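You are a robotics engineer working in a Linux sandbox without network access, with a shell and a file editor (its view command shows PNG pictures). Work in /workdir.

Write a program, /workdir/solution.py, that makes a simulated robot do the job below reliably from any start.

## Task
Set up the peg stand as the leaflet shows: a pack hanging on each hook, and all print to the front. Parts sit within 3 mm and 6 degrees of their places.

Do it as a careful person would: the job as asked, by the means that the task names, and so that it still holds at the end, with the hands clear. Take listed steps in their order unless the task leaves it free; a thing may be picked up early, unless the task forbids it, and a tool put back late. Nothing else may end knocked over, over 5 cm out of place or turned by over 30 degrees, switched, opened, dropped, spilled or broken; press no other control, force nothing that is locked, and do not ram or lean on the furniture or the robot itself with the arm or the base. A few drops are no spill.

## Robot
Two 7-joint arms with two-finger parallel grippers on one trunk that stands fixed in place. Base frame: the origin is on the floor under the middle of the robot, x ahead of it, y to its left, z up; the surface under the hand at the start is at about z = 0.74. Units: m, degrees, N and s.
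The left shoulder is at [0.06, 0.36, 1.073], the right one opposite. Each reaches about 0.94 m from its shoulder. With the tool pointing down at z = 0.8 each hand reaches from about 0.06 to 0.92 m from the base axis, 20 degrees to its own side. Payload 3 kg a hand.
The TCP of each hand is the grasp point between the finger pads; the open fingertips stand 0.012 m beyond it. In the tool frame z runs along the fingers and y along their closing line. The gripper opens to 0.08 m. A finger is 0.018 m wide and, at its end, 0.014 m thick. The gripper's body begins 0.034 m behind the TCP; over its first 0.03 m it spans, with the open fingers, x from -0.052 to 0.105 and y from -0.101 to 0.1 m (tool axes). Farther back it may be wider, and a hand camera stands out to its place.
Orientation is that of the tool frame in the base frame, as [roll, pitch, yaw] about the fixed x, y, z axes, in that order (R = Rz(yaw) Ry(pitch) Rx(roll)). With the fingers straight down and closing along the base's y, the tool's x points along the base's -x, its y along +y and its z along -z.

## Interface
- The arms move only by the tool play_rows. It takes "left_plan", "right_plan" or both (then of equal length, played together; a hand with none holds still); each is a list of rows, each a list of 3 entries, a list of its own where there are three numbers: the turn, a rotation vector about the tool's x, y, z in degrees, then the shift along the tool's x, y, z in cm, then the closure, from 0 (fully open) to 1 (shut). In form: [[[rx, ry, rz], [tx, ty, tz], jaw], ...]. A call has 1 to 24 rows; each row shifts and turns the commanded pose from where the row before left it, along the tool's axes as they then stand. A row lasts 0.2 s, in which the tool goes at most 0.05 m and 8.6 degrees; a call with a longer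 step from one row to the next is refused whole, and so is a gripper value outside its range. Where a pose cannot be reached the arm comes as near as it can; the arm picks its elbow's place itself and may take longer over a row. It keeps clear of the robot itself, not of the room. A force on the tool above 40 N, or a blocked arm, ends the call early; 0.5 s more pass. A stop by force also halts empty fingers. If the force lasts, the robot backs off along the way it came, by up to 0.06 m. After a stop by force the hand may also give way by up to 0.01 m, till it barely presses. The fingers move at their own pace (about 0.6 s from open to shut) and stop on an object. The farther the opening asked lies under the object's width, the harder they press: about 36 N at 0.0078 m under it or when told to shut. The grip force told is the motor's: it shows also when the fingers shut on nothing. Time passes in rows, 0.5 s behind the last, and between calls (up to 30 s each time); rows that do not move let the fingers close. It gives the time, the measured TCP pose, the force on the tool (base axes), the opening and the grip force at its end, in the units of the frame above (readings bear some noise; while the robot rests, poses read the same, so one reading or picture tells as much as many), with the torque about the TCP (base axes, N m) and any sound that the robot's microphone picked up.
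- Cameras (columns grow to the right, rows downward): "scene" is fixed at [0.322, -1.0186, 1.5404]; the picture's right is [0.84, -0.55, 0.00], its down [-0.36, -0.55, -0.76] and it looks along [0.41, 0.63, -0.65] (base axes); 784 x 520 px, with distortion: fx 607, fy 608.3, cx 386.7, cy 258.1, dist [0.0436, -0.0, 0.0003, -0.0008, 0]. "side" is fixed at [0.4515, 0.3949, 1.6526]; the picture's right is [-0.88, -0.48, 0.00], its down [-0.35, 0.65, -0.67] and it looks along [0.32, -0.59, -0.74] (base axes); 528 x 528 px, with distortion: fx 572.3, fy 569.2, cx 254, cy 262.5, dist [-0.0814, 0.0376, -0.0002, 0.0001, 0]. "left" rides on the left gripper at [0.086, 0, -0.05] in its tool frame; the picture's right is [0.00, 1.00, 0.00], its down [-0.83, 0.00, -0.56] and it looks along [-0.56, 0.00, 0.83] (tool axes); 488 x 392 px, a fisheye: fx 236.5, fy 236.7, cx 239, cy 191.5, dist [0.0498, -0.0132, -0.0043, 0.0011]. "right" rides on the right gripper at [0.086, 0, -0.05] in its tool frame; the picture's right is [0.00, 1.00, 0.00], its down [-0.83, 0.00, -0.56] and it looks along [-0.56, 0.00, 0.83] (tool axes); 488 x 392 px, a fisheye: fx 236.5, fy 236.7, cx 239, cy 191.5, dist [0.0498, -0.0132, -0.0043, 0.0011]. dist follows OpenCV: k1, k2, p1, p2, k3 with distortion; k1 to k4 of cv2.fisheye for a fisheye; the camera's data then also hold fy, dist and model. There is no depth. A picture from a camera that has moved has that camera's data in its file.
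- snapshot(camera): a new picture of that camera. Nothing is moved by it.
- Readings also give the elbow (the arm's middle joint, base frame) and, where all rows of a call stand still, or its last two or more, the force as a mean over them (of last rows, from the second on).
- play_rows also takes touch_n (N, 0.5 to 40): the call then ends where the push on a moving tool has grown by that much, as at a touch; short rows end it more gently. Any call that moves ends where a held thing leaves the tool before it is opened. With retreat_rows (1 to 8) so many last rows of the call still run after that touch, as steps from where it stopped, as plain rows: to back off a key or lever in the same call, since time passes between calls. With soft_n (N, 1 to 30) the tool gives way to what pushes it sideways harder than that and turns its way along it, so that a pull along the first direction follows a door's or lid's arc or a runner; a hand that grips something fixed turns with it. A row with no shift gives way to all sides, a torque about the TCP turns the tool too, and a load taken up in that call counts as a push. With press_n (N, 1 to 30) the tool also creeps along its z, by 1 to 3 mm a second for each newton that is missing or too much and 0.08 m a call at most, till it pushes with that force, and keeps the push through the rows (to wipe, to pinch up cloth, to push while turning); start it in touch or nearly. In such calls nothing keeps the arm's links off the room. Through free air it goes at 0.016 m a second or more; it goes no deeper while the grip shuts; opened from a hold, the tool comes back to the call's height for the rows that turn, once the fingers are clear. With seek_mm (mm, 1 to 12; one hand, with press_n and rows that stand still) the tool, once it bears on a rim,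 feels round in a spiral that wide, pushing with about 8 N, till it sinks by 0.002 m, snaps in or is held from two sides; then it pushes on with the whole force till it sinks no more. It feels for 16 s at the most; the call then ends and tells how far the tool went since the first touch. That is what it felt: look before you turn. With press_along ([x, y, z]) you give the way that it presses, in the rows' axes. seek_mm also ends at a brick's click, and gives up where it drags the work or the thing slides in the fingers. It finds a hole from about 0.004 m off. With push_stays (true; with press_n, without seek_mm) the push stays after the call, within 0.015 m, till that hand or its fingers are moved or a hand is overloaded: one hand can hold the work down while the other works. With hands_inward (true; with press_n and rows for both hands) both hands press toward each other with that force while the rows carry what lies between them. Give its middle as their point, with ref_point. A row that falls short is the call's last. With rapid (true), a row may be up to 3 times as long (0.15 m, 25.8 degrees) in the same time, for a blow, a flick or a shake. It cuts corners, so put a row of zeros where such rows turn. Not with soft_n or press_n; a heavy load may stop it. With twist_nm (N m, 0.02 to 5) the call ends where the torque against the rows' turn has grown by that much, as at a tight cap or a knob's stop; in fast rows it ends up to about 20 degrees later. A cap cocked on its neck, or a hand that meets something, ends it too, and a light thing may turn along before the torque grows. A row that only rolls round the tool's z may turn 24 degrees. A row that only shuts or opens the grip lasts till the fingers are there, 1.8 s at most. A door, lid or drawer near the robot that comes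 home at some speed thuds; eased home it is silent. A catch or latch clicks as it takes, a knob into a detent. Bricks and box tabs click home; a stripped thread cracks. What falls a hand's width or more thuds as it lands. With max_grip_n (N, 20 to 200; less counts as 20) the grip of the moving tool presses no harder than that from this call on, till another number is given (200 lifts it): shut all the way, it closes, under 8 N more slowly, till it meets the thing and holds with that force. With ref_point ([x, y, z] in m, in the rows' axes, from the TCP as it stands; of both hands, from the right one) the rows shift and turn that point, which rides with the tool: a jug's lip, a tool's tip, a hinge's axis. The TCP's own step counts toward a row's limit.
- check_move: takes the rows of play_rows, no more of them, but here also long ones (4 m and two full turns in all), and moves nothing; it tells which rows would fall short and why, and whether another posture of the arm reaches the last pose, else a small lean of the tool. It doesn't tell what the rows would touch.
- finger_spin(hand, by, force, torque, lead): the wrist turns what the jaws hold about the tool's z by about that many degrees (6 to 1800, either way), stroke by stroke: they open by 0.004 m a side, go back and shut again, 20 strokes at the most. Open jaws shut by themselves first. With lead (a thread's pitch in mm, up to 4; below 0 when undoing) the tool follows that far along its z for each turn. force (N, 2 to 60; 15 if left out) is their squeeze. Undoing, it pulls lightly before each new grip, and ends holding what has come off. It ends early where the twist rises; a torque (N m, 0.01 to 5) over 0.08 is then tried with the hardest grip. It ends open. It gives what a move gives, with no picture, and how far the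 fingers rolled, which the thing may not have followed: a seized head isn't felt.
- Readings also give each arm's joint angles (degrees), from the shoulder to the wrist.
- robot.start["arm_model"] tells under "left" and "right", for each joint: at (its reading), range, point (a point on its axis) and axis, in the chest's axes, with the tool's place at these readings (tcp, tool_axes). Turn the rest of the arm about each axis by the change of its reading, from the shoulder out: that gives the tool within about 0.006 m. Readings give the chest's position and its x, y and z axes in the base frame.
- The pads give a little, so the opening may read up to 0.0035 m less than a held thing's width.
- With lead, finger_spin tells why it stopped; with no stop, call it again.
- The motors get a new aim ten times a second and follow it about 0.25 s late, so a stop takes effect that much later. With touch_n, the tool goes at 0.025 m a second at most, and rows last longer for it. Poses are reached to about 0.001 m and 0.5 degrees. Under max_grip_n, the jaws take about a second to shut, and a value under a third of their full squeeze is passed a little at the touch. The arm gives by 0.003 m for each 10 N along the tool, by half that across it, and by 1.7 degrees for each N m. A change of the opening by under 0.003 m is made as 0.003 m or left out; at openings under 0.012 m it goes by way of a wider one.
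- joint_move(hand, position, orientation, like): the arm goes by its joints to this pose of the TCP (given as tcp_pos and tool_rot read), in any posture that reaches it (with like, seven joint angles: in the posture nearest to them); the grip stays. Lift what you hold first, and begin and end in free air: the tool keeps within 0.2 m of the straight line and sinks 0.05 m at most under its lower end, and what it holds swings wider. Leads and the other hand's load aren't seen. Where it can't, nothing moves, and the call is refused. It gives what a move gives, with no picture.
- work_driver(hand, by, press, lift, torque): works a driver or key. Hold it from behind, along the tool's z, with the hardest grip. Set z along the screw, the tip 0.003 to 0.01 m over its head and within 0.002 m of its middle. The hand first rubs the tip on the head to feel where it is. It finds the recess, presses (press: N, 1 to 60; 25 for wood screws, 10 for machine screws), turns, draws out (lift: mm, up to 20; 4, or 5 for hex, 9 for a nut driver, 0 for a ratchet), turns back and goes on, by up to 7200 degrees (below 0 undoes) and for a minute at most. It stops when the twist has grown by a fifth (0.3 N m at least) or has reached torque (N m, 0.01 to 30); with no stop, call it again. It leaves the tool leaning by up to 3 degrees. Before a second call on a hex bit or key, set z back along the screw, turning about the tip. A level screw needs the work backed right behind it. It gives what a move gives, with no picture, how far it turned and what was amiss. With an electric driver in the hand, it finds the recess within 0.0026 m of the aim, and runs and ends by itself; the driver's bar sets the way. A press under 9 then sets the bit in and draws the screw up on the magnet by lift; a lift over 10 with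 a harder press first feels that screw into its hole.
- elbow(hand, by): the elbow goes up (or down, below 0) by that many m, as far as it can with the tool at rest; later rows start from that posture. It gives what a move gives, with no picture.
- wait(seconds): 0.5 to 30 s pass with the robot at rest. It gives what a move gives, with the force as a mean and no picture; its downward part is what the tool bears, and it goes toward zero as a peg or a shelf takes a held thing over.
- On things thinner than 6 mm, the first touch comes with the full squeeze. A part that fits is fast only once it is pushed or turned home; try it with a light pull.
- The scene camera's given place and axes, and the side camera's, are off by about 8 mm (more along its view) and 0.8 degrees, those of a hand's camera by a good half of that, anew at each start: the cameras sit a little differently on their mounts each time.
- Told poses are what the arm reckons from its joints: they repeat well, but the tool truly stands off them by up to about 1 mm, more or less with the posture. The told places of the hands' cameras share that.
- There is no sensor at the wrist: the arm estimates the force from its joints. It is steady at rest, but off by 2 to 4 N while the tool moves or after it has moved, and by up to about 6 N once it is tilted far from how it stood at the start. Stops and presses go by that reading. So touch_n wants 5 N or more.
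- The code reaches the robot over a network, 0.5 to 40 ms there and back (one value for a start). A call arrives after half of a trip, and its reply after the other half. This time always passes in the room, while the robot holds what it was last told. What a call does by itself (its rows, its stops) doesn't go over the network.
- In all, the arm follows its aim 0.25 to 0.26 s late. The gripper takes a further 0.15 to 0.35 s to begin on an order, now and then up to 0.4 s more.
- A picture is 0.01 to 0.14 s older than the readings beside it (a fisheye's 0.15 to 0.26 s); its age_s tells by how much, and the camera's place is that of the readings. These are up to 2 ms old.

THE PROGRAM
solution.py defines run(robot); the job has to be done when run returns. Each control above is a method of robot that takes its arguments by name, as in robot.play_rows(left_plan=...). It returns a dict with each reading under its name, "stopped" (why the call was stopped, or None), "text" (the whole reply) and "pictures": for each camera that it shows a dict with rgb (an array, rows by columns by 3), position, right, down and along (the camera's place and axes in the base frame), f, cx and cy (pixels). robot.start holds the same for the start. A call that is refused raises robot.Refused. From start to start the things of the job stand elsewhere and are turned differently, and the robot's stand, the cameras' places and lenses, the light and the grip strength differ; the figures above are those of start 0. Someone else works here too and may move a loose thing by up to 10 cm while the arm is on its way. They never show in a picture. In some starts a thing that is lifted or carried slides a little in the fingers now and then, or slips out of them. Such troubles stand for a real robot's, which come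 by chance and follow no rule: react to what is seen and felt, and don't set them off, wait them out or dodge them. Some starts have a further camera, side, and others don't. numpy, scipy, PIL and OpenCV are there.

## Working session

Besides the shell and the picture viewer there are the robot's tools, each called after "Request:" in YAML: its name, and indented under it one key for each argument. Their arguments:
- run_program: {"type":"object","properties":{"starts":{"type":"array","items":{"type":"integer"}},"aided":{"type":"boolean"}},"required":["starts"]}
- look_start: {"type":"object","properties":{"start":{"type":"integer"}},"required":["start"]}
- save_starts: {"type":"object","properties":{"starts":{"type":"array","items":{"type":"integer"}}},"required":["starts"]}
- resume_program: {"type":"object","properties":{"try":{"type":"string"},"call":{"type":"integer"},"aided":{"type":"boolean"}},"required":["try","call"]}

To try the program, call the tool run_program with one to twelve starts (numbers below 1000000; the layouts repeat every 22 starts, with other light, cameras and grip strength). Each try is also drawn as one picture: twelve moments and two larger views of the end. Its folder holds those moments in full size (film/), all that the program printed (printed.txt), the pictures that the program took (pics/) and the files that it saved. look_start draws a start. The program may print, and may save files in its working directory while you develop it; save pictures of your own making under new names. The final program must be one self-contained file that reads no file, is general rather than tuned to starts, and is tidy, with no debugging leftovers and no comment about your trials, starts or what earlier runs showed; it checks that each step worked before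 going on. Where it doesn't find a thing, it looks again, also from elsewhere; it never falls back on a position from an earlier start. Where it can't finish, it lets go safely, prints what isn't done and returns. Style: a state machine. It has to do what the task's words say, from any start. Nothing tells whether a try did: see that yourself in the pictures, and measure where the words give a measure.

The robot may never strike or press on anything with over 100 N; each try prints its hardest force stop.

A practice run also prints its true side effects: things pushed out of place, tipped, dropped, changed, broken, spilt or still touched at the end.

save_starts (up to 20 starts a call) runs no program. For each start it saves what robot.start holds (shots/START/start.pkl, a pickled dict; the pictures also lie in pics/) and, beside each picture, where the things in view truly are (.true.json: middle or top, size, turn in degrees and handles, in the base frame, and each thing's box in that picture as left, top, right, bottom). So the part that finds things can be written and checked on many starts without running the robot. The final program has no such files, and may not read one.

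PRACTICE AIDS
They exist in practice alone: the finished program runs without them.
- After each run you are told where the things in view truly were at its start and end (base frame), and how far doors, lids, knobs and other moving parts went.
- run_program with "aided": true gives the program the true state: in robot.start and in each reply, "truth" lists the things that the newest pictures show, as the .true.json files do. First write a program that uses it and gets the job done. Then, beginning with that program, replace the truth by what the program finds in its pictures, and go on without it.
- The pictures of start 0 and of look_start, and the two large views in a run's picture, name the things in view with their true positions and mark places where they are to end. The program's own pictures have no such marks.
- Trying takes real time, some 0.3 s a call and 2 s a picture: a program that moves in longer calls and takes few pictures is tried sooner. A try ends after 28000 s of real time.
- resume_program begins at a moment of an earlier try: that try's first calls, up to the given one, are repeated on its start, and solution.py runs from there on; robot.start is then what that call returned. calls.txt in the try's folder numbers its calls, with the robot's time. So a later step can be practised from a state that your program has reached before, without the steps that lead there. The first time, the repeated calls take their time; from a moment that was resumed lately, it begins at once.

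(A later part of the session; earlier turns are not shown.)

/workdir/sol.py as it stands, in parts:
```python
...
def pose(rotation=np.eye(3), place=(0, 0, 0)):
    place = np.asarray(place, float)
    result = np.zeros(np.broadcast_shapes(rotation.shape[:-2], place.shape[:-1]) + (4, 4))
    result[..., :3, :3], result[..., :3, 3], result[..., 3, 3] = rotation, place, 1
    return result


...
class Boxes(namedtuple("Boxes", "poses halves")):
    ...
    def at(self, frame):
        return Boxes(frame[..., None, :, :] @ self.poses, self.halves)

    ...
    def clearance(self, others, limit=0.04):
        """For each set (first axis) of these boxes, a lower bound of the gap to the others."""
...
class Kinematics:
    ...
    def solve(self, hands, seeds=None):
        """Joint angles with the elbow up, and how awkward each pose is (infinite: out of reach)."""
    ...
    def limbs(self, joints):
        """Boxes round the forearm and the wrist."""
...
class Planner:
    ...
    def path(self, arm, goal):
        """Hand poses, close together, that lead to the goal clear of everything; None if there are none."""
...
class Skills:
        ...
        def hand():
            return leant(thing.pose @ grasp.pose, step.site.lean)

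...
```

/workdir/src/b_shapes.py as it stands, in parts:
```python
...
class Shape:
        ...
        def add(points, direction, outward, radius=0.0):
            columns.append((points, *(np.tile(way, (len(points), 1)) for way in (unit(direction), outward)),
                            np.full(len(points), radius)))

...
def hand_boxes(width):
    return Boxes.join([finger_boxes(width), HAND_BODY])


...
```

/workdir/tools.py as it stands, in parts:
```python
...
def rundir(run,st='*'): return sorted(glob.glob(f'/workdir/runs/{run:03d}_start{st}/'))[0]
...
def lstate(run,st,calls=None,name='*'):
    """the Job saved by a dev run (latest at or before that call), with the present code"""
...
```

```bash
cd /workdir && sed -n '/^class Shape/,/def _surface\|def _outline/p' src/b_shapes.py | head -40; cat > tmp/v3.py <<'E'
import sys; sys.path.insert(0,'/workdir')
from tools import *
from scipy.spatial.transform import Rotation as R
def gap(m,job,side,hand,ohand):
    a=getattr(job.skills,side); o=a.other; o.pose=ohand; o.joints=o.kinematics.solve(ohand[None])[0][0]; o.width=.04
    j,_=a.kinematics.solve(hand[None]); return a.kinematics.limbs(j).clearance(o.solid)[0]*1e3, m.hand_boxes(.08).at(hand).clearance(o.solid)[0]*1e3
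for st in (111,122,114,117):
    m,job=lstate(41,st,100,'plan'); prev=None; out=set()
    for f in sorted(glob.glob(rundir(41,st)+'v*.pkl'))[8:]:
        d=pickle.load(open(f,'rb'))
        if prev and any(d['held']) and any(prev['held']) and d['side']!=prev['side'] and d['w']>.075: out.add(tuple(np.round(gap(m,job,d['side'],d['hand'],prev['hand'])).astype(int).tolist()))
        prev=d
    print(st,sorted(out)[:6])
P=lambda p,e: m.pose(R.from_euler('xyz',e,degrees=True).as_matrix(),p)
m,job=lstate(45,165,220,'plan'); print(gap(m,job,'left',P((0.3999,-0.4288,0.9471),(180,28,160)),P((0.6226,-0.4702,0.8224),(179.9,-25.3,-119.8))))
m,job=lstate(45,154,220,'plan'); print(gap(m,job,'right',P((0.385,0.231,0.884),(180,28,180)),P((0.630,0.214,0.848),(179.5,-65.5,90.2))))
E
python tmp/v3.py; grep -h SHORT runs/04[1-5]_*/log.txt | cut -c1-60 | head -20
```

```text
class Shape:
    """A rigid shape with what is needed to find it: coloured surface points and edge points.

    parts: (box, colour or None if it varies); rods: (from, to, radius) in mm; prints: (box, colour) that recolour
    the surface inside them; rests: the turns in which it can stand or lie on a level top;
    flips: the turns that only its print gives away.
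    """

    def __init__(self, parts, prints=(), rods=(), rod_colour=None, rests=(np.eye(4),), flips=(),
                 spacing=2.0, points=500):
        self.flips = np.array([np.eye(4), *flips])
        self.blocks = Boxes.join(part for part, _ in parts)
        self.shiny = Boxes.join(part for part, colour in parts if not colour)
        parts = parts + [(self._round_rod(*rod), rod_colour) for rod in rods]
        self.solid = Boxes.join(part for part, _ in parts)
        signs = np.array(list(itertools.product((-1, 1), repeat=3)))
        self.corners = transform(self.solid.poses, signs * self.solid.halves[:, None]).reshape(-1, 3)
        self.rests = np.array([moved(rest, -Z * min(transform(rest, self.corners)[:, 2].min(), 0)) for rest in rests])
        self._cover(parts, prints, points)
        self._outline(rods, spacing * MM)
        self.radius = length(self.corners - self.middle).max()

    @staticmethod
    def _round_rod(start, end, radius):
        start, end = np.array(start) * MM, np.array(end) * MM
        frame = pose(turn(swing(Z, unit(end - start))), (start + end) / 2)
        return box(0.7 * radius, 0.7 * radius, length(end - start) / 2 / MM, frame)

    def _cover(self, parts, prints, count):
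        faces = [(frame, half, axis, side, colour) for (((frame,), (half,)), colour) in parts
                 for axis in range(3) for side in (-1, 1) if colour]
        areas = [4 * half.prod() / half[axis] for _, half, axis, _, _ in faces]
        columns = []
        for (frame, half, axis, side, colour), area in zip(faces, areas):
            n = max(3, round(count * area / sum(areas)))
            across = sorted(set(range(3)) - {axis}, key=lambda k: -half[k])
            local = np.full((n, 3), float(side))
            local[:, across] = scatter(n)
            columns.append((transform(frame, local * half), np.tile(side * frame[:3, axis], (n, 1)),
                            np.full(n, area / n), np.full(n, colour, object)))
111 [(40, 16), (40, 19), (40, 25), (40, 26), (40, 27), (40, 29)]
122 [(40, 36), (40, 37), (40, 39), (40, 40)]
114 [(22, 8), (26, 21), (27, 30), (33, 24), (34, 36), (40, 28)]
117 [(30, 13), (34, 26), (34, 34), (36, 35), (39, 40), (40, 24)]
(np.float64(-14.65621411582404), np.float64(35.153331503457984))
(np.float64(-30.944280957529347), np.float64(28.942586123374138))
 379.5 #203    SHORT right (0.7348 -0.2456 0.9882)[-180.   1
 695.7 #416    SHORT right (0.7600 -0.7300 1.1200)[-180.   -
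 715.2 #425    SHORT left (0.7000 -0.1300 1.1000)[ 180.    0
 543.0 #322    SHORT left (0.3849 -0.2809 0.9367)[-180.   28
 359.4 #221    SHORT right (0.3851 0.2319 0.8846)[180.  28. 
 444.9 #260    SHORT right (0.6024 0.1334 0.8657)[-179.9  -1
 447.6 #261    SHORT right (0.6258 0.2306 0.8657)[-179.9  -1
 418.1 #252    SHORT right (0.4995 0.3135 0.9315)[-180.   28
1354.6 #788    SHORT right (0.6275 -0.2244 0.8348)[179.9 -19
1357.7 #789    SHORT right (0.6293 -0.2299 0.8348)[ 179.9  -
1358.5 #790    SHORT right (0.6301 -0.2193 0.8348)[179.9 -19
1777.8 #1041    SHORT right (0.7600 -0.7300 1.1200)[-180.   
1796.3 #1050    SHORT left (0.7000 -0.1300 1.1000)[ 180.    
 360.3 #218    SHORT left (0.4132 -0.3541 0.9727)[-180.   28
 361.0 #219    SHORT left (0.5136 -0.3376 0.9307)[180.  28. 
 361.8 #220    SHORT left (0.4563 -0.2897 0.9653)[180.  10. 
 347.2 #219    SHORT left (0.3999 -0.4288 0.9471)[180.  28. 
 407.8 #252    SHORT left (0.3704 -0.4176 0.8916)[180.  28. 
```

```bash
cd /workdir && wc -l src/*.py && cat build.sh && cat src/b_shapes.py
```

```text
   152 src/a_geometry.py
   200 src/b_shapes.py
   415 src/c_vision.py
   271 src/d_arm.py
   280 src/e_scene.py
   565 src/f_planner.py
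   378 src/g_skills.py
   206 src/h_main.py
    80 src/x_base.py
    11 src/x_fresh.py
    34 src/x_inject.py
    25 src/x_survey.py
    42 src/x_t1.py
    34 src/x_t2.py
    52 src/x_t3.py
    20 src/x_t4.py
    12 src/x_t5.py
   147 src/z_dev.py
  2924 total
#!/bin/sh
# build.sh [dev [extra.py ...] | final | resume STATEFILE [extra.py ...]]
cd /workdir; cat src/[a-h]_*.py > sol.py
m=$1; [ -n "$1" ] && shift
if [ "$m" = dev ]; then cat sol.py src/z_dev.py "$@" > solution.py
elif [ "$m" = resume ]; then f=$1; shift; cat sol.py src/z_dev.py "$@" > solution.py
  python3 -c "
import base64,sys,os
f='$f'; _,n,st=os.path.basename(f)[:-4].split('_',2)
print('RESUME = (%r, %r, %d)'%(base64.b64encode(open(f,'rb').read()).decode(),st,int(n)))" >> solution.py
elif [ "$m" = final ]; then cp sol.py solution.py; fi


# ---------------------------------------------------------------- shapes

def scatter(count):
    """Evenly spread points in the square from -1 to 1."""
    steps = np.arange(count)[:, None] + 0.5
    return np.hstack([steps / count, steps * 0.6180339887 % 1]) * 2 - 1


class Shape:
    """A rigid shape with what is needed to find it: coloured surface points and edge points.

    parts: (box, colour or None if it varies); rods: (from, to, radius) in mm; prints: (box, colour) that recolour
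    the surface inside them; rests: the turns in which it can stand or lie on a level top;
    flips: the turns that only its print gives away.
    """

    def __init__(self, parts, prints=(), rods=(), rod_colour=None, rests=(np.eye(4),), flips=(),
                 spacing=2.0, points=500):
        self.flips = np.array([np.eye(4), *flips])
        self.blocks = Boxes.join(part for part, _ in parts)
        self.shiny = Boxes.join(part for part, colour in parts if not colour)
        parts = parts + [(self._round_rod(*rod), rod_colour) for rod in rods]
        self.solid = Boxes.join(part for part, _ in parts)
        signs = np.array(list(itertools.product((-1, 1), repeat=3)))
        self.corners = transform(self.solid.poses, signs * self.solid.halves[:, None]).reshape(-1, 3)
        self.rests = np.array([moved(rest, -Z * min(transform(rest, self.corners)[:, 2].min(), 0)) for rest in rests])
        self._cover(parts, prints, points)
        self._outline(rods, spacing * MM)
        self.radius = length(self.corners - self.middle).max()

    @staticmethod
    def _round_rod(start, end, radius):
        start, end = np.array(start) * MM, np.array(end) * MM
        frame = pose(turn(swing(Z, unit(end - start))), (start + end) / 2)
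        return box(0.7 * radius, 0.7 * radius, length(end - start) / 2 / MM, frame)

    def _cover(self, parts, prints, count):
        faces = [(frame, half, axis, side, colour) for (((frame,), (half,)), colour) in parts
                 for axis in range(3) for side in (-1, 1) if colour]
        areas = [4 * half.prod() / half[axis] for _, half, axis, _, _ in faces]
        columns = []
        for (frame, half, axis, side, colour), area in zip(faces, areas):
            n = max(3, round(count * area / sum(areas)))
            across = sorted(set(range(3)) - {axis}, key=lambda k: -half[k])
            local = np.full((n, 3), float(side))
            local[:, across] = scatter(n)
            columns.append((transform(frame, local * half), np.tile(side * frame[:3, axis], (n, 1)),
                            np.full(n, area / n), np.full(n, colour, object)))
        points, normals, areas, colours = map(np.concatenate, zip(*columns))
        for region, colour in prints:
            colours[region.contain(points)] = colour
        bare = ~self.blocks.contain(points + 0.1 * MM * normals)
        self.points, self.normals, self.areas = points[bare], normals[bare], areas[bare]
        self.palette = sorted(set(colours[bare]))
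        self.colours = np.array([self.palette.index(colour) for colour in colours[bare]])
        self.middle = np.average(self.points, axis=0, weights=self.areas)

    def _outline(self, rods, spacing):
        columns = []

        def along(start, end):
            n = max(2, round(length(end - start) / spacing))
            return start + np.outer((np.arange(n) + 0.5) / n, end - start)

        def add(points, direction, outward, radius=0.0):
            columns.append((points, *(np.tile(way, (len(points), 1)) for way in (unit(direction), outward)),
                            np.full(len(points), radius)))

        for frame, half in zip(*self.blocks):
            for axis, u, v in itertools.product(range(3), (-1, 1), (-1, 1)):
                a, b, c = (frame[:3, (axis + k) % 3] * half[(axis + k) % 3] for k in range(3))
                middle = frame[:3, 3] + u * b + v * c
                points = along(middle - a, middle + a)
                filled = sum(self.blocks.contain(points + 0.1 * MM * (i * unit(b) + j * unit(c)))
                             for i in (-1, 1) for j in (-1, 1))
                add(points[filled == 1], a, u * unit(b) + v * unit(c))
        for start, end, radius in rods:
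            start, end = np.array(start) * MM, np.array(end) * MM
            for side in (radius, -radius):
                add(along(start, end), end - start, np.zeros(3), side * MM)
        self.edge_points, self.edge_ways, self.edge_outwards, self.edge_radii = map(np.concatenate, zip(*columns))
        self.spacing = spacing


HOOK_PITCH = 85
BASE_TOP = 12
BAR_TOP = 164
POST_TOP = 216
SLOT_FLOOR = 200.4
RACK_PITCH = 65
RACK_TOP = 50
PRONG_DROP = 21.8
PRONG_REACH = 67.5
PRONG_SAG = 1.2
PACK_HEIGHT = 106.2
HOLE_MIDDLE = 91.3
HANG_HEIGHT = 96.2
HOLE_TOP = 98.5
PACK_AHEAD = 35
HEADER_HALF = 140
HEADER_HEIGHT = 70
HOLDER_FLOOR = 6
HOLDER_TOP = 21

LYING = [about(Y, 90), about(Y, -90), about(X, 90), about(X, -90)]

FRAME = Shape(
    [(box((-110.4, 30), 150.2, (5.4, BASE_TOP)), "dark"), (box(3.1, 127.6, (136.3, BAR_TOP)), None)]
    + [(part, "dark") for side in (-1, 1) for part in (
        box(7.6, (127.6 * side, 146.8 * side), (BASE_TOP, SLOT_FLOOR)),
        box((2.3, 7.6), (127.6 * side, 146.8 * side), (SLOT_FLOOR, POST_TOP)),
        box((-7.6, -2.3), (127.6 * side, 146.8 * side), (SLOT_FLOOR, POST_TOP)),
        box(2.3, (140.5 * side, 146.8 * side), (SLOT_FLOOR, POST_TOP)))]
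    + [(box(3, (10.9 * side, 16.5 * side), (BAR_TOP, 171.5), shift(0, k * HOOK_PITCH, 0)), "dark")
       for k in (-1, 0, 1) for side in (-1, 1)],
    spacing=2.5, points=1200)

RACK = Shape([(box(20, 105, (0, 5)), "brown"), (box(3, 90, (5, RACK_TOP)), "brown")], spacing=3)

HOOK = Shape(
    [(box(3.3, 9.8, (4.8, 19.8)), "white"), (box(7.3, 9.9, (0, 4.8)), "white"),
     (box((-7.3, -3.5), 9.9, (-29.7, 0)), "white"), (box((3.4, 7.3), 9.9, (-19, 0)), "white")],
    rods=[((-7.3, 0, -PRONG_DROP), (-56, 0, -PRONG_DROP), 1.2), ((-56, 0, -PRONG_DROP), (-PRONG_REACH, 0, -18), 1.2)],
    rod_colour="label", rests=[np.eye(4), about(Y, -150), about(Y, 90)] + LYING[2:], spacing=1.2, points=450)

PACKS = {colour: Shape(
    [(box(9.7, 22.6, (0, 78.2)), colour), (box(1.1, 22.6, (78.2, 86.4)), colour),
     (box(1.1, 22.6, (HOLE_TOP, PACK_HEIGHT)), colour)]
    + [(part, colour) for side in (-1, 1) for part in (
        box(1.1, (7.9 * side, 22.6 * side), (86.4, HOLE_TOP)),
        box(1.1, (0, 10 * side), (0, 4.5), shift(0, 0, HOLE_TOP) @ about(X, -27 * side)))],
    prints=[(box((9.6, 11), 23, (0, 78.2)), "label")], rests=[np.eye(4)] + LYING, flips=[about(Z, 180)], points=700)
    for colour in ("red", "blue", "yellow")}


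def header_board(bottom):
    """The header's part and its prints, with its lower edge at that height."""
    base = shift(0, 0, bottom)
    return ([(box(2, HEADER_HALF, (0, HEADER_HEIGHT), base), "pale")],
            [(box((-3, -1.9), HEADER_HALF, (0, HEADER_HEIGHT), base), "pink"),
             (box((-3, -1.9), 114, (39, 60), base), "title")])


HEADER = Shape(*header_board(0), rests=LYING[:2], spacing=3, points=1000,
               flips=[about(Z, 180)] + [shift(0, 0, HEADER_HEIGHT) @ about(axis, 180) for axis in (X, Y)])

HOLDER_PARTS = [(box(15, 160, (0, HOLDER_FLOOR)), "brown")] + [
    (box((2.5 * side, 8 * side), 146, (HOLDER_FLOOR, HOLDER_TOP)), "brown") for side in (-1, 1)]
HOLDER = Shape(HOLDER_PARTS, spacing=4)
FULL_HOLDER = Shape(HOLDER_PARTS + header_board(HOLDER_FLOOR)[0], header_board(HOLDER_FLOOR)[1], spacing=4, points=1200)

LEAFLET = Shape([(box((0, 3), 210, (0, 300), shift(0, 0, 4) @ about(Y, 30)), "paper"),
                 (box((0, 190), 210, (0, 3)), None)], spacing=8, points=900)

FINGERTIP = 12
FINGER_HALF = 9
HAND_BODY = Boxes.join([
    box(25, 102, (-46, -33)), box(33, 104, (-112, -46)), box((-55, -28), 24, (-100, -48)),
    box((28, 90), 14, (-95, -62)), box(22, 22, (-26, 2), shift(86, 0, -50) @ about(Y, -34.25)),
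    box(45, 24, (-260, -112)), box(35, 35, (-260, -112)), box(24, 45, (-260, -112))])


def finger_boxes(width):
    """The fingers in the tool's frame, the jaws being that far apart."""
    inner = width / 2 / MM
    return Boxes.join(part for side in (-1, 1) for part in (
        box(FINGER_HALF, (side * inner, side * (inner + 14)), (-10, FINGERTIP)),
        box(10.5, (side * (inner + 1), side * (inner + 21)), (-22, -10)),
        box(10.5, (side * (inner + 8), side * (inner + 28)), (-36, -22))))


def hand_boxes(width):
    return Boxes.join([finger_boxes(width), HAND_BODY])


class Thing:
    """A thing in the room; its pose is None while its place is not known."""

    def __init__(self, name, shape):
        self.name, self.shape = name, shape
        self.pose = self.last_pose = self.carrier = None
        self.is_dim = False

    def lose(self):
        if self.pose is not None:
            self.pose, self.last_pose = None, self.pose

    @property
    def middle(self):
        return transform(self.pose, self.shape.middle[None])[0]

    @property
    def outline(self):
        return transform(self.pose, self.shape.corners[::3])

    @property
    def solid(self):
        return self.shape.solid.at(self.pose)
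```

```bash
cd /workdir && cat src/e_scene.py
```

```text
# ---------------------------------------------------------------- the room as it is known

STILL = spread_of(8, 0.6, 0.3, 6)
FREE = spread_of(4, 4, 5, 5)
SURE = spread_of(2, 0.6, 0.15, 0.7)
ASTRAY = spread_of(45, 0, 0, 10)
CONVINCING, PLAIN = 0.6, 1.2
OVER_FRAME = box((-110, 30), 150, (BASE_TOP, 280))
UNDER_BAR = box((-80, 25), 128, (0, 110))

Fit = namedtuple("Fit", "merit pose edges_met", defaults=[0])


class Scene:
    """All things, where they are, and where they are to go."""

    def __init__(self):
        self.table = None
        self.frame, self.leaflet = Thing("frame", FRAME), Thing("leaflet", LEAFLET)
        self.header, self.holder, self.rack = Thing("header", HEADER), Thing("holder", HOLDER), Thing("rack", RACK)
        self.hooks = [Thing("hook", HOOK) for _ in range(3)]
        self.packs = [Thing(f"{colour} pack", PACKS[colour]) for colour in ("red", "blue", "yellow")]
        self.things = [self.frame, self.leaflet, self.holder, self.rack, self.header] + self.packs + self.hooks
        self.parts = self.hooks + self.packs + [self.header]

    def known(self, *but):
        return [thing for thing in self.things if thing.pose is not None and thing not in but]

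    def obstacles(self, *but):
        """The table, whatever may stand beside it, and the known things."""
        corners = self.table.layers(np.zeros(1))[0][[0, -1], [0, -1]] / MM
        (near, right, top), (far, left, _) = corners
        room = [box((near, far), (right, left), (0, top)), box((0, far), (left + 120, left + 500), (0, 2000))]
        return Boxes.join(room + [thing.solid for thing in self.known(*but)])

    def hook_place(self, slot):
        """Slots count from the left."""
        return self.frame.pose @ shift(0, (1 - slot) * HOOK_PITCH, BAR_TOP)

    def pack_place(self, slot):
        """A pack hangs square to its prong, which sags a little."""
        hook = self.hook_in(slot)
        side = (inverse(self.frame.pose) @ hook.pose)[1, 3] / MM if hook else (1 - slot) * HOOK_PITCH
        middle = shift(-PACK_AHEAD, side, BAR_TOP - PRONG_DROP - 0.6 - HANG_HEIGHT + PACK_HEIGHT / 2)
        return self.frame.pose @ middle @ about(Y, -PRONG_SAG) @ shift(0, 0, -PACK_HEIGHT / 2)

    def header_place(self):
        return self.frame.pose @ shift(0, 0, SLOT_FLOOR)

    def rack_places(self, pitches):
        seats = [self.rack.pose @ shift(0, k * RACK_PITCH, RACK_TOP) for k in pitches]
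        return [seat @ about(Z, yaw) for seat in seats for yaw in (0, 180)]

    def hook_in(self, slot):
        return next((hook for hook in self.hooks if is_placed(hook, self.hook_place(slot))), None)

    def is_over_frame(self, thing):
        return thing in self.parts and OVER_FRAME.at(self.frame.pose).contain(thing.middle[None])[0]

    def hanging_slot(self, thing):
        """The slot on whose prong a pack is threaded, if any."""
        if thing in self.packs:
            for slot in range(3):
                x, y, z = (inverse(self.hook_place(slot)) @ thing.pose @ shift(0, 0, HOLE_MIDDLE))[:3, 3] / MM
                if -PRONG_REACH - 2 < x < 0 and abs(y) < 10 and abs(z + PRONG_DROP) < 12:
                    return slot
        return None

    def measure(self, priors, views, reach=4, calibrate=False):
        """Fit things to pictures. The frame may have been moved, and what it bears goes along with it."""
        frame, before = self.frame, self.frame.pose
        borne = [thing for thing in self.known(*priors) if self.is_over_frame(thing) and not thing.carrier]
        if frame in priors:
            frame.pose = self.settled(frame)
        met = fit_edges(priors, views, self.known(), reach, calibrate)
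        if met.get(frame, 1) < 0.4:
            self.follow(frame, views, ASTRAY)
        for thing in borne:
            thing.pose = frame.pose @ inverse(before) @ thing.pose
        return met

    def settled(self, thing):
        """The thing's pose put right on what it rests on; None if it is far from any rest."""
        rests = [moved(rest, Z * TABLE_Z) for rest in thing.shape.rests]
        if thing in self.parts:
            if self.is_over_frame(thing):
                rests = [moved(rest, Z * BASE_TOP * MM) for rest in rests]
            if thing not in self.packs:
                rests.append(pose(place=Z * (TABLE_Z + (HOLDER_FLOOR if thing is self.header else RACK_TOP) * MM)))
        rests = np.array(rests)
        tilts = swing(rests[:, 2, :3] @ thing.pose[:3, :3].T, Z)
        level = nudged(thing.pose, np.hstack([0 * tilts, tilts]), thing.middle)
        drops = rests[:, 2, 3] - level[:, 2, 3]
        misfit = np.hypot(length(tilts) / (15 * DEG), drops / (9 * MM)) + 9 * (rests[:, 2, :3] @ thing.pose[2, :3] < 0)
        best = misfit.argmin()
        return moved(level[best], Z * drops[best]) if misfit[best] < 1 or thing not in self.parts else None

    def print_lead(self, thing):
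        """By what share of its pixels a flip has to fit better. A hand or the frame hides and mimics a pack's label."""
        if thing.carrier and self.hanging_slot(thing) is not None:
            return 10
        return 0.01 if thing is self.header else 0.6 if thing.carrier or self.is_over_frame(thing) else 0.05

    def _polish(self, thing, evidence, start, reach, expected):
        """The edge fit from a start, with its merit; one that rests properly is preferred to a free one."""
        thing.pose = start
        if thing.carrier:
            variants = [(thing.carrier.clamped(start), thing.carrier.slack(), 0.3)]
        else:
            variants = [(self.settled(thing), STILL, 0.15)] + [(start, FREE, 0)] * (thing in self.parts)
        results = []
        for thing.pose, freedom, bonus in variants:
            if thing.pose is not None:
                met = fit_edges({thing: freedom}, evidence.views, self.known(), reach)[thing]
                found = thing.pose if thing.carrier else evidence.facing(thing.pose, expected, self.print_lead(thing))
                is_sunk = freedom is FREE and thing.solid.lowest() < TABLE_Z - 2.5 * MM
                results.append(Fit(met + evidence.support(found) + bonus - 0.3 * is_sunk, found, met))
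        return max(results, key=lambda fit: fit.merit)

    def follow(self, thing, views, spread, searches=1):
        """Measure a thing that is about where it was; tell whether it is really there."""
        evidence, before = Evidence(thing.shape, views, self.known(thing), self.table), thing.pose
        options = 4 if thing in self.parts else 8, before
        best = self._polish(thing, evidence, before, *options)
        if thing is self.header:
            spread = block_diag(np.eye(3) - np.outer(before[:3, 1], before[:3, 1]), np.eye(3)) @ spread
        if best.edges_met < 0.8:
            fits = [self._polish(thing, evidence, start, *options)
                    for start in evidence.climb(np.array([before] * searches), spread, tries=60)]
            better = [fit for fit in fits if fit.merit > 1.12 * best.merit + 0.02
                      and (not thing.carrier or thing.carrier.may_hold(fit.pose))]
            best = max(better, key=lambda fit: fit.merit, default=best)
        offset = evidence.header_offset(best.pose) if thing is self.header else 0
        if abs(offset) > 3:
            best = self._polish(thing, evidence, best.pose @ shift(0, offset, 0), *options)
        is_there = best.merit > CONVINCING or best.edges_met > 0.7
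        thing.pose = best.pose if is_there else before
        return is_there

    def track(self, thing, views, base=None):
        """Measure how a thing sits in the hand, and tell whether it is there. A slide has to show plainly to count."""
        evidence, arm, before = Evidence(thing.shape, views, self.known(thing), self.table), thing.carrier, thing.pose
        firm = arm.slack(down=0, pivot=1)

        def firm_fit(reach):
            met = fit_edges({thing: firm}, views, self.known(), reach)[thing]
            return Fit(met + evidence.support(thing.pose), thing.pose, met)

        unslid, thing.pose = firm_fit(4), before
        is_there = self.follow(thing, views, arm.slack())
        if not is_there or firm_fit(2).edges_met < 0.5:
            is_there = self.follow(thing, views, arm.slack(down=7, aside=7, pivot=12), searches=10)
        if not is_there:
            return False
        if not is_near(thing, before, 4, 4):
            self.follow(thing, views, 2 * arm.slack())
        has_risen = thing.pose[2, 3] > unslid.pose[2, 3] + MM
        if firm_fit(2).merit < unslid.merit + 0.06 + 0.09 * has_risen:
            thing.pose = unslid.pose
        if base:
            self.measure({thing: firm, base: SURE}, views, 2)
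        arm.hold_as(evidence.facing(thing.pose, before, self.print_lead(thing)))
        return True

    def drop_missing(self, views):
        """Forget the places of loose things that are no longer there; tell whether there were any."""
        missing = [thing for thing in self.known(self.frame, self.holder, self.rack) if not thing.carrier
                   and self.is_missing(thing, views) and not self.follow(thing, views, STILL)]
        for thing in missing:
            thing.lose()
        return bool(missing)

    def update(self, views):
        """Search the pictures for all things that are not known, or no longer where they were."""
        self.drop_missing(views)
        for thing in self.things:
            if thing is self.holder and thing.pose is None:
                self.find_full_holder(views)
            if thing.pose is None:
                self.find(thing, views)

    def find_full_holder(self, views):
        """The header and its holder hide much of each other, so they are first looked for as one."""
        both = Thing("full holder", FULL_HOLDER)
        if self.header.pose is None and self.find(both, views):
            self.holder.pose, self.header.pose = both.pose, both.pose @ shift(0, 0, HOLDER_FLOOR)

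    def is_in_sight(self, thing, views):
        """Whether some picture shows a good part of the thing."""
        seen, whole = (np.array([Evidence(thing.shape, [view], others).weigh(thing.pose[None])[1][0] for view in views])
                       for others in (self.known(thing), []))
        return (seen > np.maximum(0.3 * whole, 300)).any()

    def is_missing(self, thing, views):
        """Whether the thing's place is well in sight, not right before the lens, and plainly doesn't show it."""
        views = [view for view in views if length(view.frame[:3, 3] - thing.middle) > thing.shape.radius + 0.03]
        if not views:
            return False
        (score,), (seen,) = Evidence(thing.shape, views, self.known(thing)).weigh(thing.pose[None])
        return seen > 250 and score < -0.5 * seen

    def likely_poses(self, thing):
        """Seats in which the thing may be, apart from standing or lying somewhere."""
        seats = [] if thing.last_pose is None else [thing.last_pose]
        if thing in self.hooks and self.rack.pose is not None:
            seats += self.rack_places(np.linspace(-1.3, 1.3, 27))
        if thing is self.header and self.holder.pose is not None:
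            seats.append(self.holder.pose @ shift(0, 0, HOLDER_FLOOR))
        if self.frame.pose is not None:
            if thing in self.hooks:
                seats += [self.frame.pose @ shift(0, y, BAR_TOP + z)
                          for y in np.arange(-119, 120, 8.5) for z in (0, 8, 17)]
            if thing in self.packs:
                seats += [self.pack_place(slot) @ shift(x, 0, 0) for slot in range(3) for x in (-15, 0, 15)]
            if thing is self.header:
                seats.append(self.header_place())
        return np.array(seats).reshape(-1, 4, 4)

    def find(self, thing, views):
        """Search the pictures for a thing in any pose; tell whether it was found."""
        shape, others = thing.shape, self.known(thing)
        evidence = Evidence(shape, views, others, self.table, doubt=0.05)
        tumbles = len(shape.rests) > 1
        bands = [([0.008, 0.025, 0.045], 4), ([0.07, 0.11, 0.16], 1)] if tumbles else [([0.005, shape.middle[2]], 3)]
        places = np.concatenate([evidence.peaks(self.table.layers(heights), count) for heights, count in bands])
        floors = (TABLE_Z, TABLE_Z + BASE_TOP * MM) if tumbles else (TABLE_Z,)
        guesses = [resting_poses(shape, places, floors), self.likely_poses(thing)]
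        reach = shape.radius / MM / 5
        best = self._refine(thing, evidence, np.concatenate(guesses),
                            spread_of(reach, 2, 4, 8) if tumbles else spread_of(reach, 0, 0, 8))
        if tumbles and best.merit < 1.2 and len(places):
            turns = pose(Rotation.random(1200, random_state=1).as_matrix())
            tumbled = self._refine(thing, evidence, centred(shape, turns, places), spread_of(reach, reach, 10, 10))
            best = max(best, tumbled, key=lambda fit: fit.merit)
        thing.pose = best.pose if best.merit > CONVINCING else None
        thing.is_dim = thing.pose is not None and thing in self.parts and best.merit < PLAIN
        return thing.pose is not None or self.is_still_seated(thing, views)

    def is_still_seated(self, thing, views):
        """A hook on the bar hardly stands out from the leaflet, but its edges tell whether it is where it was."""
        if thing in self.hooks and thing.last_pose is not None:
            vacant = [self.hook_place(slot) for slot in range(3) if not self.hook_in(slot)]
            thing.pose = thing.last_pose
            if any(is_placed(thing, place) for place in vacant) and self.follow(thing, views, STILL):
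                return True
            thing.pose = None
        return False

    def _refine(self, thing, evidence, guesses, spread):
        """The best fit that comes of some guesses and neither floats nor lies inside something else."""
        others, results = self.obstacles(thing), [Fit(0, None)]

        def gaps(poses):
            return abs(thing.shape.solid.at(poses).clearance(others))

        if thing in self.parts and len(guesses):
            guesses = guesses[gaps(guesses) < 12 * MM]
        if len(guesses):
            count = 32 if thing in self.hooks else 10
            climbed = evidence.climb(evidence.best(guesses, count), spread, stride=2)
            scores = evidence.weigh(climbed)[0]
            for candidate, score in zip(climbed[:count * 2 // 5], scores):
                if score > max(0.5 * scores.max(), 70):
                    expected = candidate if thing.last_pose is None else thing.last_pose
                    fit = self._polish(thing, evidence, candidate, 3 if thing in self.parts else 8, expected)
                    if thing not in self.parts or gaps(fit.pose)[0] < 4.5 * MM:
                        results.append(Fit(fit.merit * (score / scores.max() * min(score / 900, 1)) ** 0.3, fit.pose))
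        return max(results, key=lambda fit: fit.merit)


def is_near(thing, place, millimetres, degrees):
    return (thing.pose is not None and angle_between(thing.pose, place) < degrees
            and length(thing.middle - transform(place, thing.shape.middle[None])[0]) < millimetres * MM)


def is_placed(thing, place):
    """Whether a thing sits free at a place, as closely as the task asks."""
    return is_near(thing, place, 3, 6) and not thing.carrier
```

```bash
cd /workdir && cat src/g_skills.py
```

```text
# ---------------------------------------------------------------- skills

PARKED = {"left": tool((0.42, 0.33, 1.10)), "right": tool((0.42, -0.5, 1.10))}
SURVEY_POSTS = {
    "right": [tool((0.55, -0.30, 1.07), 0, -5), tool((0.58, 0.07, 1.05), 15), tool((0.73, -0.13, 1.11), -70),
              tool((0.56, -0.63, 1.05), -5, -5), tool((0.74, -0.67, 1.09), 75)],
    "left": [tool((0.58, 0.08, 1.05), -15), tool((0.72, 0.21, 1.07), -75, 5), tool((0.68, -0.07, 1.07), 20)]}
DRAG_FORCE = 10
BEFORE_FRAME = 140
HEADER_SIDESTEPS = [(0, 0), (0.4, 0), (-0.4, 0), (0, 0.6), (0, -0.6), (0.8, 0.3), (-0.8, -0.3), (0.4, -0.9),
                    (-0.4, 0.9), (1.3, 0), (-1.3, 0), (0, 0)]


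class Skills:
    """The steps that the job is made of. Each checks itself and raises Trouble where it fails."""

    def __init__(self, robot):
        self.left, self.right = self.arms = Arm(robot, "left"), Arm(robot, "right")
        self.left.other, self.right.other = self.right, self.left
        self.scene = Scene()
        self.planner = Planner(self.scene, self.arms)
        self.watcher = None

    # ---- getting about

    def try_travel(self, arm, goal):
        path = [goal] if self.scene.frame.pose is None else self.planner.path(arm, goal)
        if not path:
            return False
        self.watcher = None
        try:
            arm.move(path, step=0.035, corners=False)
        except FellShort:
            return False
        return True

    def travel(self, arm, goal):
        if not self.try_travel(arm, goal):
            raise Trouble(f"the {arm.side} arm can't get to where it is needed")

    def park(self, arm):
        if not arm.held and length(arm.pose[:3, 3] - PARKED[arm.side][:3, 3]) > 0.02:
            self.travel(arm, PARKED[arm.side])
            arm.straighten()

    def withdraw(self, arm):
        """Bring the hand, with what it holds, out from among things."""
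        near = Boxes.join([thing.solid for thing in self.scene.known(arm.held)] + [arm.other.solid])
        if self.planner.moving_parts(arm).at(arm.pose).clearance(near)[0] < 0.016:
            arm.feel(arm.carrying(np.array(self.planner.way_out(arm.held)[1:])) if arm.held
                     else [backed(arm.pose, STAND_OFF)], step=0.005, touch=15)

    # ---- looking

    def survey(self, offset):
        """Look over the whole table, calibrate the cameras on the frame, and find all things."""
        scene, views = self.scene, {}
        for arm in (self.right, self.left):
            self.park(arm.other)
            views[arm] = [arm.look() for post in SURVEY_POSTS[arm.side] if self.try_travel(arm, moved(post, offset))]
        every = views[self.right] + views[self.left]
        if scene.frame.pose is None:
            scene.table = Table(every)
            if not scene.find(scene.frame, views[self.right]):
                return
            scene.measure({scene.frame: spread_of(10, 0.6, 0.2, 5)}, views[self.right], 8, calibrate=True)
            scene.measure({scene.frame: spread_of(0.3, 0.3, 0.05, 0.1)}, views[self.left], 8, calibrate=True)
        self.make_out(every)

    def make_out(self, views):
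        """Search the pictures for what is missing. What shows only dimly is sought anew from close by."""
        self.scene.update(views)
        for thing in self.scene.parts:
            visited = []
            while (thing.pose is not None and thing.is_dim
                   and all(length(thing.middle - spot) > 0.03 for spot in visited)):
                visited.append(thing.middle)
                outline, thing.pose = thing.outline, None
                closer = self.look_around(outline, 0.14 + thing.shape.radius, 2) if len(visited) < 4 else []
                if closer:
                    views = views + closer
                    self.scene.find(thing, views)
            thing.is_dim = False

    def face(self, arm, points, distance, preference):
        """Go to the best place for seeing some points; tell whether one was reached."""
        return any(self.try_travel(arm, hand) for hand in self.planner.viewpoints(arm, points, distance, preference))

    def look_around(self, points, distance, count):
        """Pictures of some points from different sides, by the nearer of the free hands."""
        middle = points.mean(0)
        arm = min(self.arms, key=lambda arm: length(middle - arm.kinematics.shoulder) + bool(arm.held))
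        self.park(arm.other)
        views = []

        def preference(ways):
            taken = [unit(view.frame[:3, 3] - middle) for view in views]
            return 3 * abs(ways[:, 2] - 0.75) + sum(2.5 * ramp(ways @ way, 0.5, 1) for way in taken)

        for _ in range(count):
            if self.face(arm, points, distance, preference):
                views.append(arm.look())
        return views

    def watch(self, arm, *later_poses):
        """A hand sees what it holds edge-on, so the other hand is brought to look from the side."""
        thing, closing = arm.held, arm.pose[:3, 1]
        points = transform(np.array([thing.pose, *later_poses]), thing.shape.points[::12]).reshape(-1, 3)
        if not arm.other.held and self.face(arm.other, points, 0.14 + thing.shape.radius, lambda ways: (
                4 * ramp(abs(ways @ closing), 0.85, 0.2) + 4 * ramp(ways[:, 2], 0.5, 0.2))):
            self.watcher = arm.other

    def looks(self, arm):
        return [arm.look()] + ([self.watcher.look()] if self.watcher is arm.other else [])

    def inspect(self, arm, base=None):
        """Measure how the held thing sits in the hand, and with it the thing that it is to go on."""
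        scene, thing, views = self.scene, arm.held, self.looks(arm)
        if base:
            expected = base.pose
            scene.measure({base: SURE}, views)
            if not is_near(base, expected, 8, 4):
                raise Trouble(f"the {base.name} has moved")
        if scene.is_in_sight(thing, views):
            expected = thing.pose
            if not scene.track(thing, views, base):
                raise Trouble(f"the {thing.name} can't be made out in the hand")
            if angle_between(thing.pose, expected) > 135:
                raise Trouble(f"the {thing.name} is the wrong way round in the hand")
        return views

    def align(self, arm, base, relative):
        """Bring the held thing to a pose that is given in the axes of another thing."""
        for _ in range(3):
            self.inspect(arm, base)
            goal = base.pose @ relative
            close = is_near(arm.held, goal, 3, 3)
            if not is_near(arm.held, goal, 15, 12):
                break
            arm.move([arm.carrying(goal)], step=0.005)
            if close:
                return
        raise Trouble(f"the {arm.held.name} keeps moving in the hand")

    # ---- taking

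    def grasp(self, thing, step, views=()):
        """Come round a thing, looking again on the way, and shut the fingers on it."""
        arm, grasp, planned = step.arm, step.grasp, thing.pose
        views = list(views)

        def hand():
            return leant(thing.pose @ grasp.pose, step.site.lean)

        def look_again():
            views.insert(0, arm.look())
            if not self.scene.follow(thing, views, thing.carrier.slack() if thing.carrier else STILL):
                if not thing.carrier:
                    thing.lose()
                raise Trouble(f"the {thing.name} is not where it was")
            if thing.carrier:
                thing.carrier.hold(thing)
            if not is_near(thing, planned, 10, 10):
                raise Trouble(f"the {thing.name} has moved")
            if len(views) == 1 and self.scene.drop_missing(views):
                raise Trouble("something has been moved")

        arm.grasp = grasp
        arm.jaws(grasp.opening)
        self.travel(arm, backed(hand(), STAND_OFF))
        for here, there in ((STAND_OFF, 0.025), (0.025, 0)):
            look_again()
            arm.move([backed(hand(), here)])
            if arm.feel([backed(hand(), there)], step=0.005) and length(arm.pose[:3, 3] - hand()[:3, 3]) > 3 * MM:
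                raise Trouble(f"the fingers met something on the way to the {thing.name}")
        aimed = hand()[:3, 3]
        look_again()
        if thing in self.scene.hooks:  # between the fingers a hook shows too little of itself to tell its distance
            sight = unit(aimed - views[0].frame[:3, 3])
            thing.pose = moved(thing.pose, sight * (sight @ (aimed - hand()[:3, 3])))
        arm.push([hand()])
        askew = angle_between(step.site.lean, np.eye(3)) > 1
        if thing in self.scene.packs:
            arm.pinch()
        else:
            arm.jaws(0, max_grip_n=GENTLE_GRIP if grasp.width > 0.06 or askew or grasp.rough else FULL_GRIP)
        if arm.is_empty or abs(arm.width - grasp.width) > 4.5 * MM and not grasp.rough:
            arm.jaws(grasp.opening)
            raise Trouble(f"the fingers didn't get hold of the {thing.name}")
        arm.hold(thing)

    def pick(self, thing, step):
        arm = step.arm
        self.park(arm.other)
        self.grasp(thing, step)
        start = arm.aim
        way = [moved(start, place[:3, 3] - thing.pose[:3, 3]) for place in self.planner.way_out(thing)[1:]]
        if arm.feel(way, step=0.004, touch=14):
            arm.feel([start])
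            arm.let_go()
            raise Trouble(f"the {thing.name} is stuck")
        thing.pose = arm.clamped(thing.pose)
        if thing is self.scene.header and arm.grasp.width < 0.06:
            arm.hold(thing)
            arm.jaws(0, max_grip_n=FULL_GRIP)
        arm.hold(thing)

    def hand_over(self, thing, step):
        giver, taker = thing.carrier, step.arm
        self.park(taker)
        self.travel(giver, giver.carrying(step.site.way[0]))
        self.watch(giver)
        views = self.inspect(giver)
        if not is_near(thing, step.site.way[0], 10, 6):
            raise Trouble(f"the {thing.name} has slid in the fingers")
        self.grasp(thing, step, views)
        self.release(giver)

    def drag(self, thing, step):
        """Slide a lying thing along the table under the shut fingers."""
        arm, (start, *_, end) = step.arm, step.site.way
        self.park(arm.other)
        self.travel(arm, backed(thing.pose @ step.grasp.pose, STAND_OFF))
        if not self.scene.follow(thing, [arm.look()], STILL) or not is_near(thing, start, 10, 10):
            raise Trouble(f"the {thing.name} has moved")
        arm.jaws(0)
        hand = thing.pose @ step.grasp.pose
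        arm.feel([hand], step=0.004, touch=7)
        if length(arm.pose[:3, 3] - hand[:3, 3]) < 8 * MM:
            arm.wipe(end[:3, 3] - start[:3, 3], DRAG_FORCE)
            thing.pose = end
        arm.feel([backed(arm.pose, STAND_OFF)], step=0.005, touch=15)
        arm.jaws(FULL_OPENING)

    # ---- putting

    def release(self, arm):
        arm.let_go()
        arm.feel([backed(arm.aim, STAND_OFF)], step=0.005, touch=15)

    def put(self, thing, site):
        """Bring the held thing to a site, let go there and draw back. The frame is neared from its front."""
        arm, scene = thing.carrier, self.scene
        base = scene.rack if site.kind == "rack" else scene.frame
        way, grip = inverse(base.pose) @ np.array(site.way), arm.grip
        self.park(arm.other)
        if site.kind in ("bar", "posts"):
            self.try_travel(arm, arm.carrying(base.pose @ shift(-BEFORE_FRAME, 0, 0) @ way[-1]))
        self.travel(arm, arm.carrying(site.way[-1]))
        self.watch(arm, site.way[0])
        if scene.drop_missing(self.inspect(arm)):
            raise Trouble("something has been moved")
        if length(arm.grip[:3, 3] - grip[:3, 3]) > 2 * MM or angle_between(arm.grip, grip) > 3:
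            if np.isinf(self.planner.costs_as_held(arm, [site])[0]):
                raise Trouble(f"the {thing.name} has slid in the fingers")
        if site.kind == "table":
            self.set_down(arm, site.way)
        elif site.kind == "prong":
            self.hang_pack(arm, way)
        elif site.kind == "posts":
            self.insert_header(arm, way)
        else:
            self.seat_hook(arm, base, way)
        self.release(arm)
        return arm

    def set_down(self, arm, way):
        arm.move([arm.carrying(way[-1])])
        arm.feel([arm.carrying(moved(way[0], 12 * MM * Z))], touch=10)
        arm.feel([arm.carrying(moved(way[0], -1.5 * MM * Z))], step=0.002, touch=6)
        if arm.held.pose[2, 3] - way[0][2, 3] > 5 * MM:
            raise Trouble(f"the {arm.held.name} came down on something")

    def seat_hook(self, arm, base, way):
        """Put the longer front plate over the edge first, draw it up to the edge, then go down between the studs."""
        hook, seat, offset = arm.held, way[0], np.zeros(3)
        sidesteps = iter([1.3, -2.6, 3.7, -4.8])

        def hands(*corners):
            return [arm.carrying(base.pose @ seat @ shift(*offset + [x, 0, height])) for x, height in corners]

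        def height_now():
            return (inverse(base.pose @ seat) @ hook.pose)[2, 3] / MM

        self.align(arm, base, way[-1] @ shift(-2, 0, 0))
        if arm.feel(hands((-2, 25)), step=0.002, touch=7):
            raise Trouble("the hook came down on the edge")
        self.align(arm, base, seat @ shift(-1, 0, 24))
        for attempt in range(6):
            start = min(height_now() + 3, 24)
            arm.push(hands((0, start)) if start < 16 else hands((0.7, 24)), step=0.003)
            arm.feel(hands((0, -2)) if start < 16 else hands((0.7, 15), (0, 13), (0, -2)), step=0.0015, touch=10)
            self.inspect(arm)
            if height_now() < (3.5 if self.watcher else 5 + attempt) or attempt == 5:
                break
            arm.push([moved(arm.pose, 3 * MM * Z)], step=0.003)
            offset += [0.7, 0, 0] if height_now() > 17 else [0, next(sidesteps, 0), 0]
        if height_now() > 14:
            raise Trouble("the hook doesn't go down on its seat")

    def hang_pack(self, arm, way):
        frame = self.scene.frame
        self.align(arm, frame, way[-1])
        if arm.feel(arm.carrying(frame.pose @ way[-2:0:-1]), step=0.005):
            raise Trouble(f"the {arm.held.name} caught on the hook")
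        self.align(arm, frame, way[1])
        arm.feel([arm.carrying(frame.pose @ way[0])], step=0.002)

    def insert_header(self, arm, way):
        """Come down on the posts. Where an end stays on its rim, ease off and try a little to the side."""
        frame, header, seat = self.scene.frame, arm.held, way[0]
        self.align(arm, frame, way[2])
        arm.feel([arm.carrying(frame.pose @ way[1])], step=0.003)
        self.align(arm, frame, way[1])
        left, last_slope, is_in_slots = 0, 0, False
        for back, aside in HEADER_SIDESTEPS:
            now = inverse(frame.pose @ seat) @ header.pose
            height, slope = now[2, 3] / MM, now[2, 1]
            higher_end = height + HEADER_HALF * abs(slope)
            if higher_end < (7 if is_in_slots else 2.5):
                return
            if abs(now[1, 3]) > 8 * MM:
                break
            is_in_slots = higher_end < 11
            if is_in_slots:
                goal = moved(arm.pose, -(height + 1.5) * MM * Z)
            else:
                if abs(slope) > 0.6 * DEG:
                    left -= np.sign(slope) * (0.3 if slope * last_slope < 0 else 0.6)
                    aside, last_slope = 0, slope
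                aim = frame.pose @ seat @ shift(back, left + aside, 0)
                arm.push([arm.carrying(aim @ shift(0, 0, min(height + 2, 20)) @ about(X, slope / DEG))], step=0.003)
                goal = arm.carrying(aim @ shift(0, 0, -1.5))
            arm.feel([goal], step=0.0015, touch=6)
            self.inspect(arm, frame)
        raise Trouble("the header doesn't go into its slots")

    def lay_aside(self, arm):
        """Put the held thing on a free spot of the table, as it is held, and let go."""
        self.withdraw(arm)
        for site in self.planner.lay_downs(arm):
            if self.try_travel(arm, arm.carrying(site.way[-1])):
                break
        lowest = self.planner.moving_parts(arm).at(arm.pose).lowest()
        arm.feel([moved(arm.pose, (TABLE_Z - lowest) * Z)], step=0.003, touch=6)
        self.release(arm)

    def check(self, thing, arm):
        """See where a thing is that the hand has just let go of."""
        scene, views = self.scene, self.looks(arm)
        if not scene.follow(thing, views, FREE):
            thing.lose()
            raise Trouble(f"the {thing.name} didn't stay where it was put")
        if scene.is_over_frame(thing):
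            scene.measure({thing: FREE, scene.frame: SURE}, views)

    def examine(self, things, distance, count):
        """Measure things again from several sides."""
        scene = self.scene
        views = self.look_around(np.concatenate([thing.outline for thing in things]), distance, count)
        if views:
            scene.measure({scene.frame: 3 * SURE}, views, 6)
            for thing in things:
                scene.follow(thing, views, FREE)
            self.make_out(views)
            found = {thing: FREE / 3 for thing in things if thing.pose is not None}
            scene.measure(found | {scene.frame: SURE}, views, 3)
        return bool(views)

    def search(self, thing, radius):
        """Look for a lost thing round the place where it was last."""
        last = transform(thing.last_pose, thing.shape.middle[None])[0]
        ring = np.r_[last[:2], TABLE_Z + 0.03] + radius * np.array([X, -X, Y, -Y, 0 * Z])
        views = self.look_around(np.vstack([ring, last, last]), 0.15 + 1.2 * radius, 3)
        if views:
            self.make_out(views)
```

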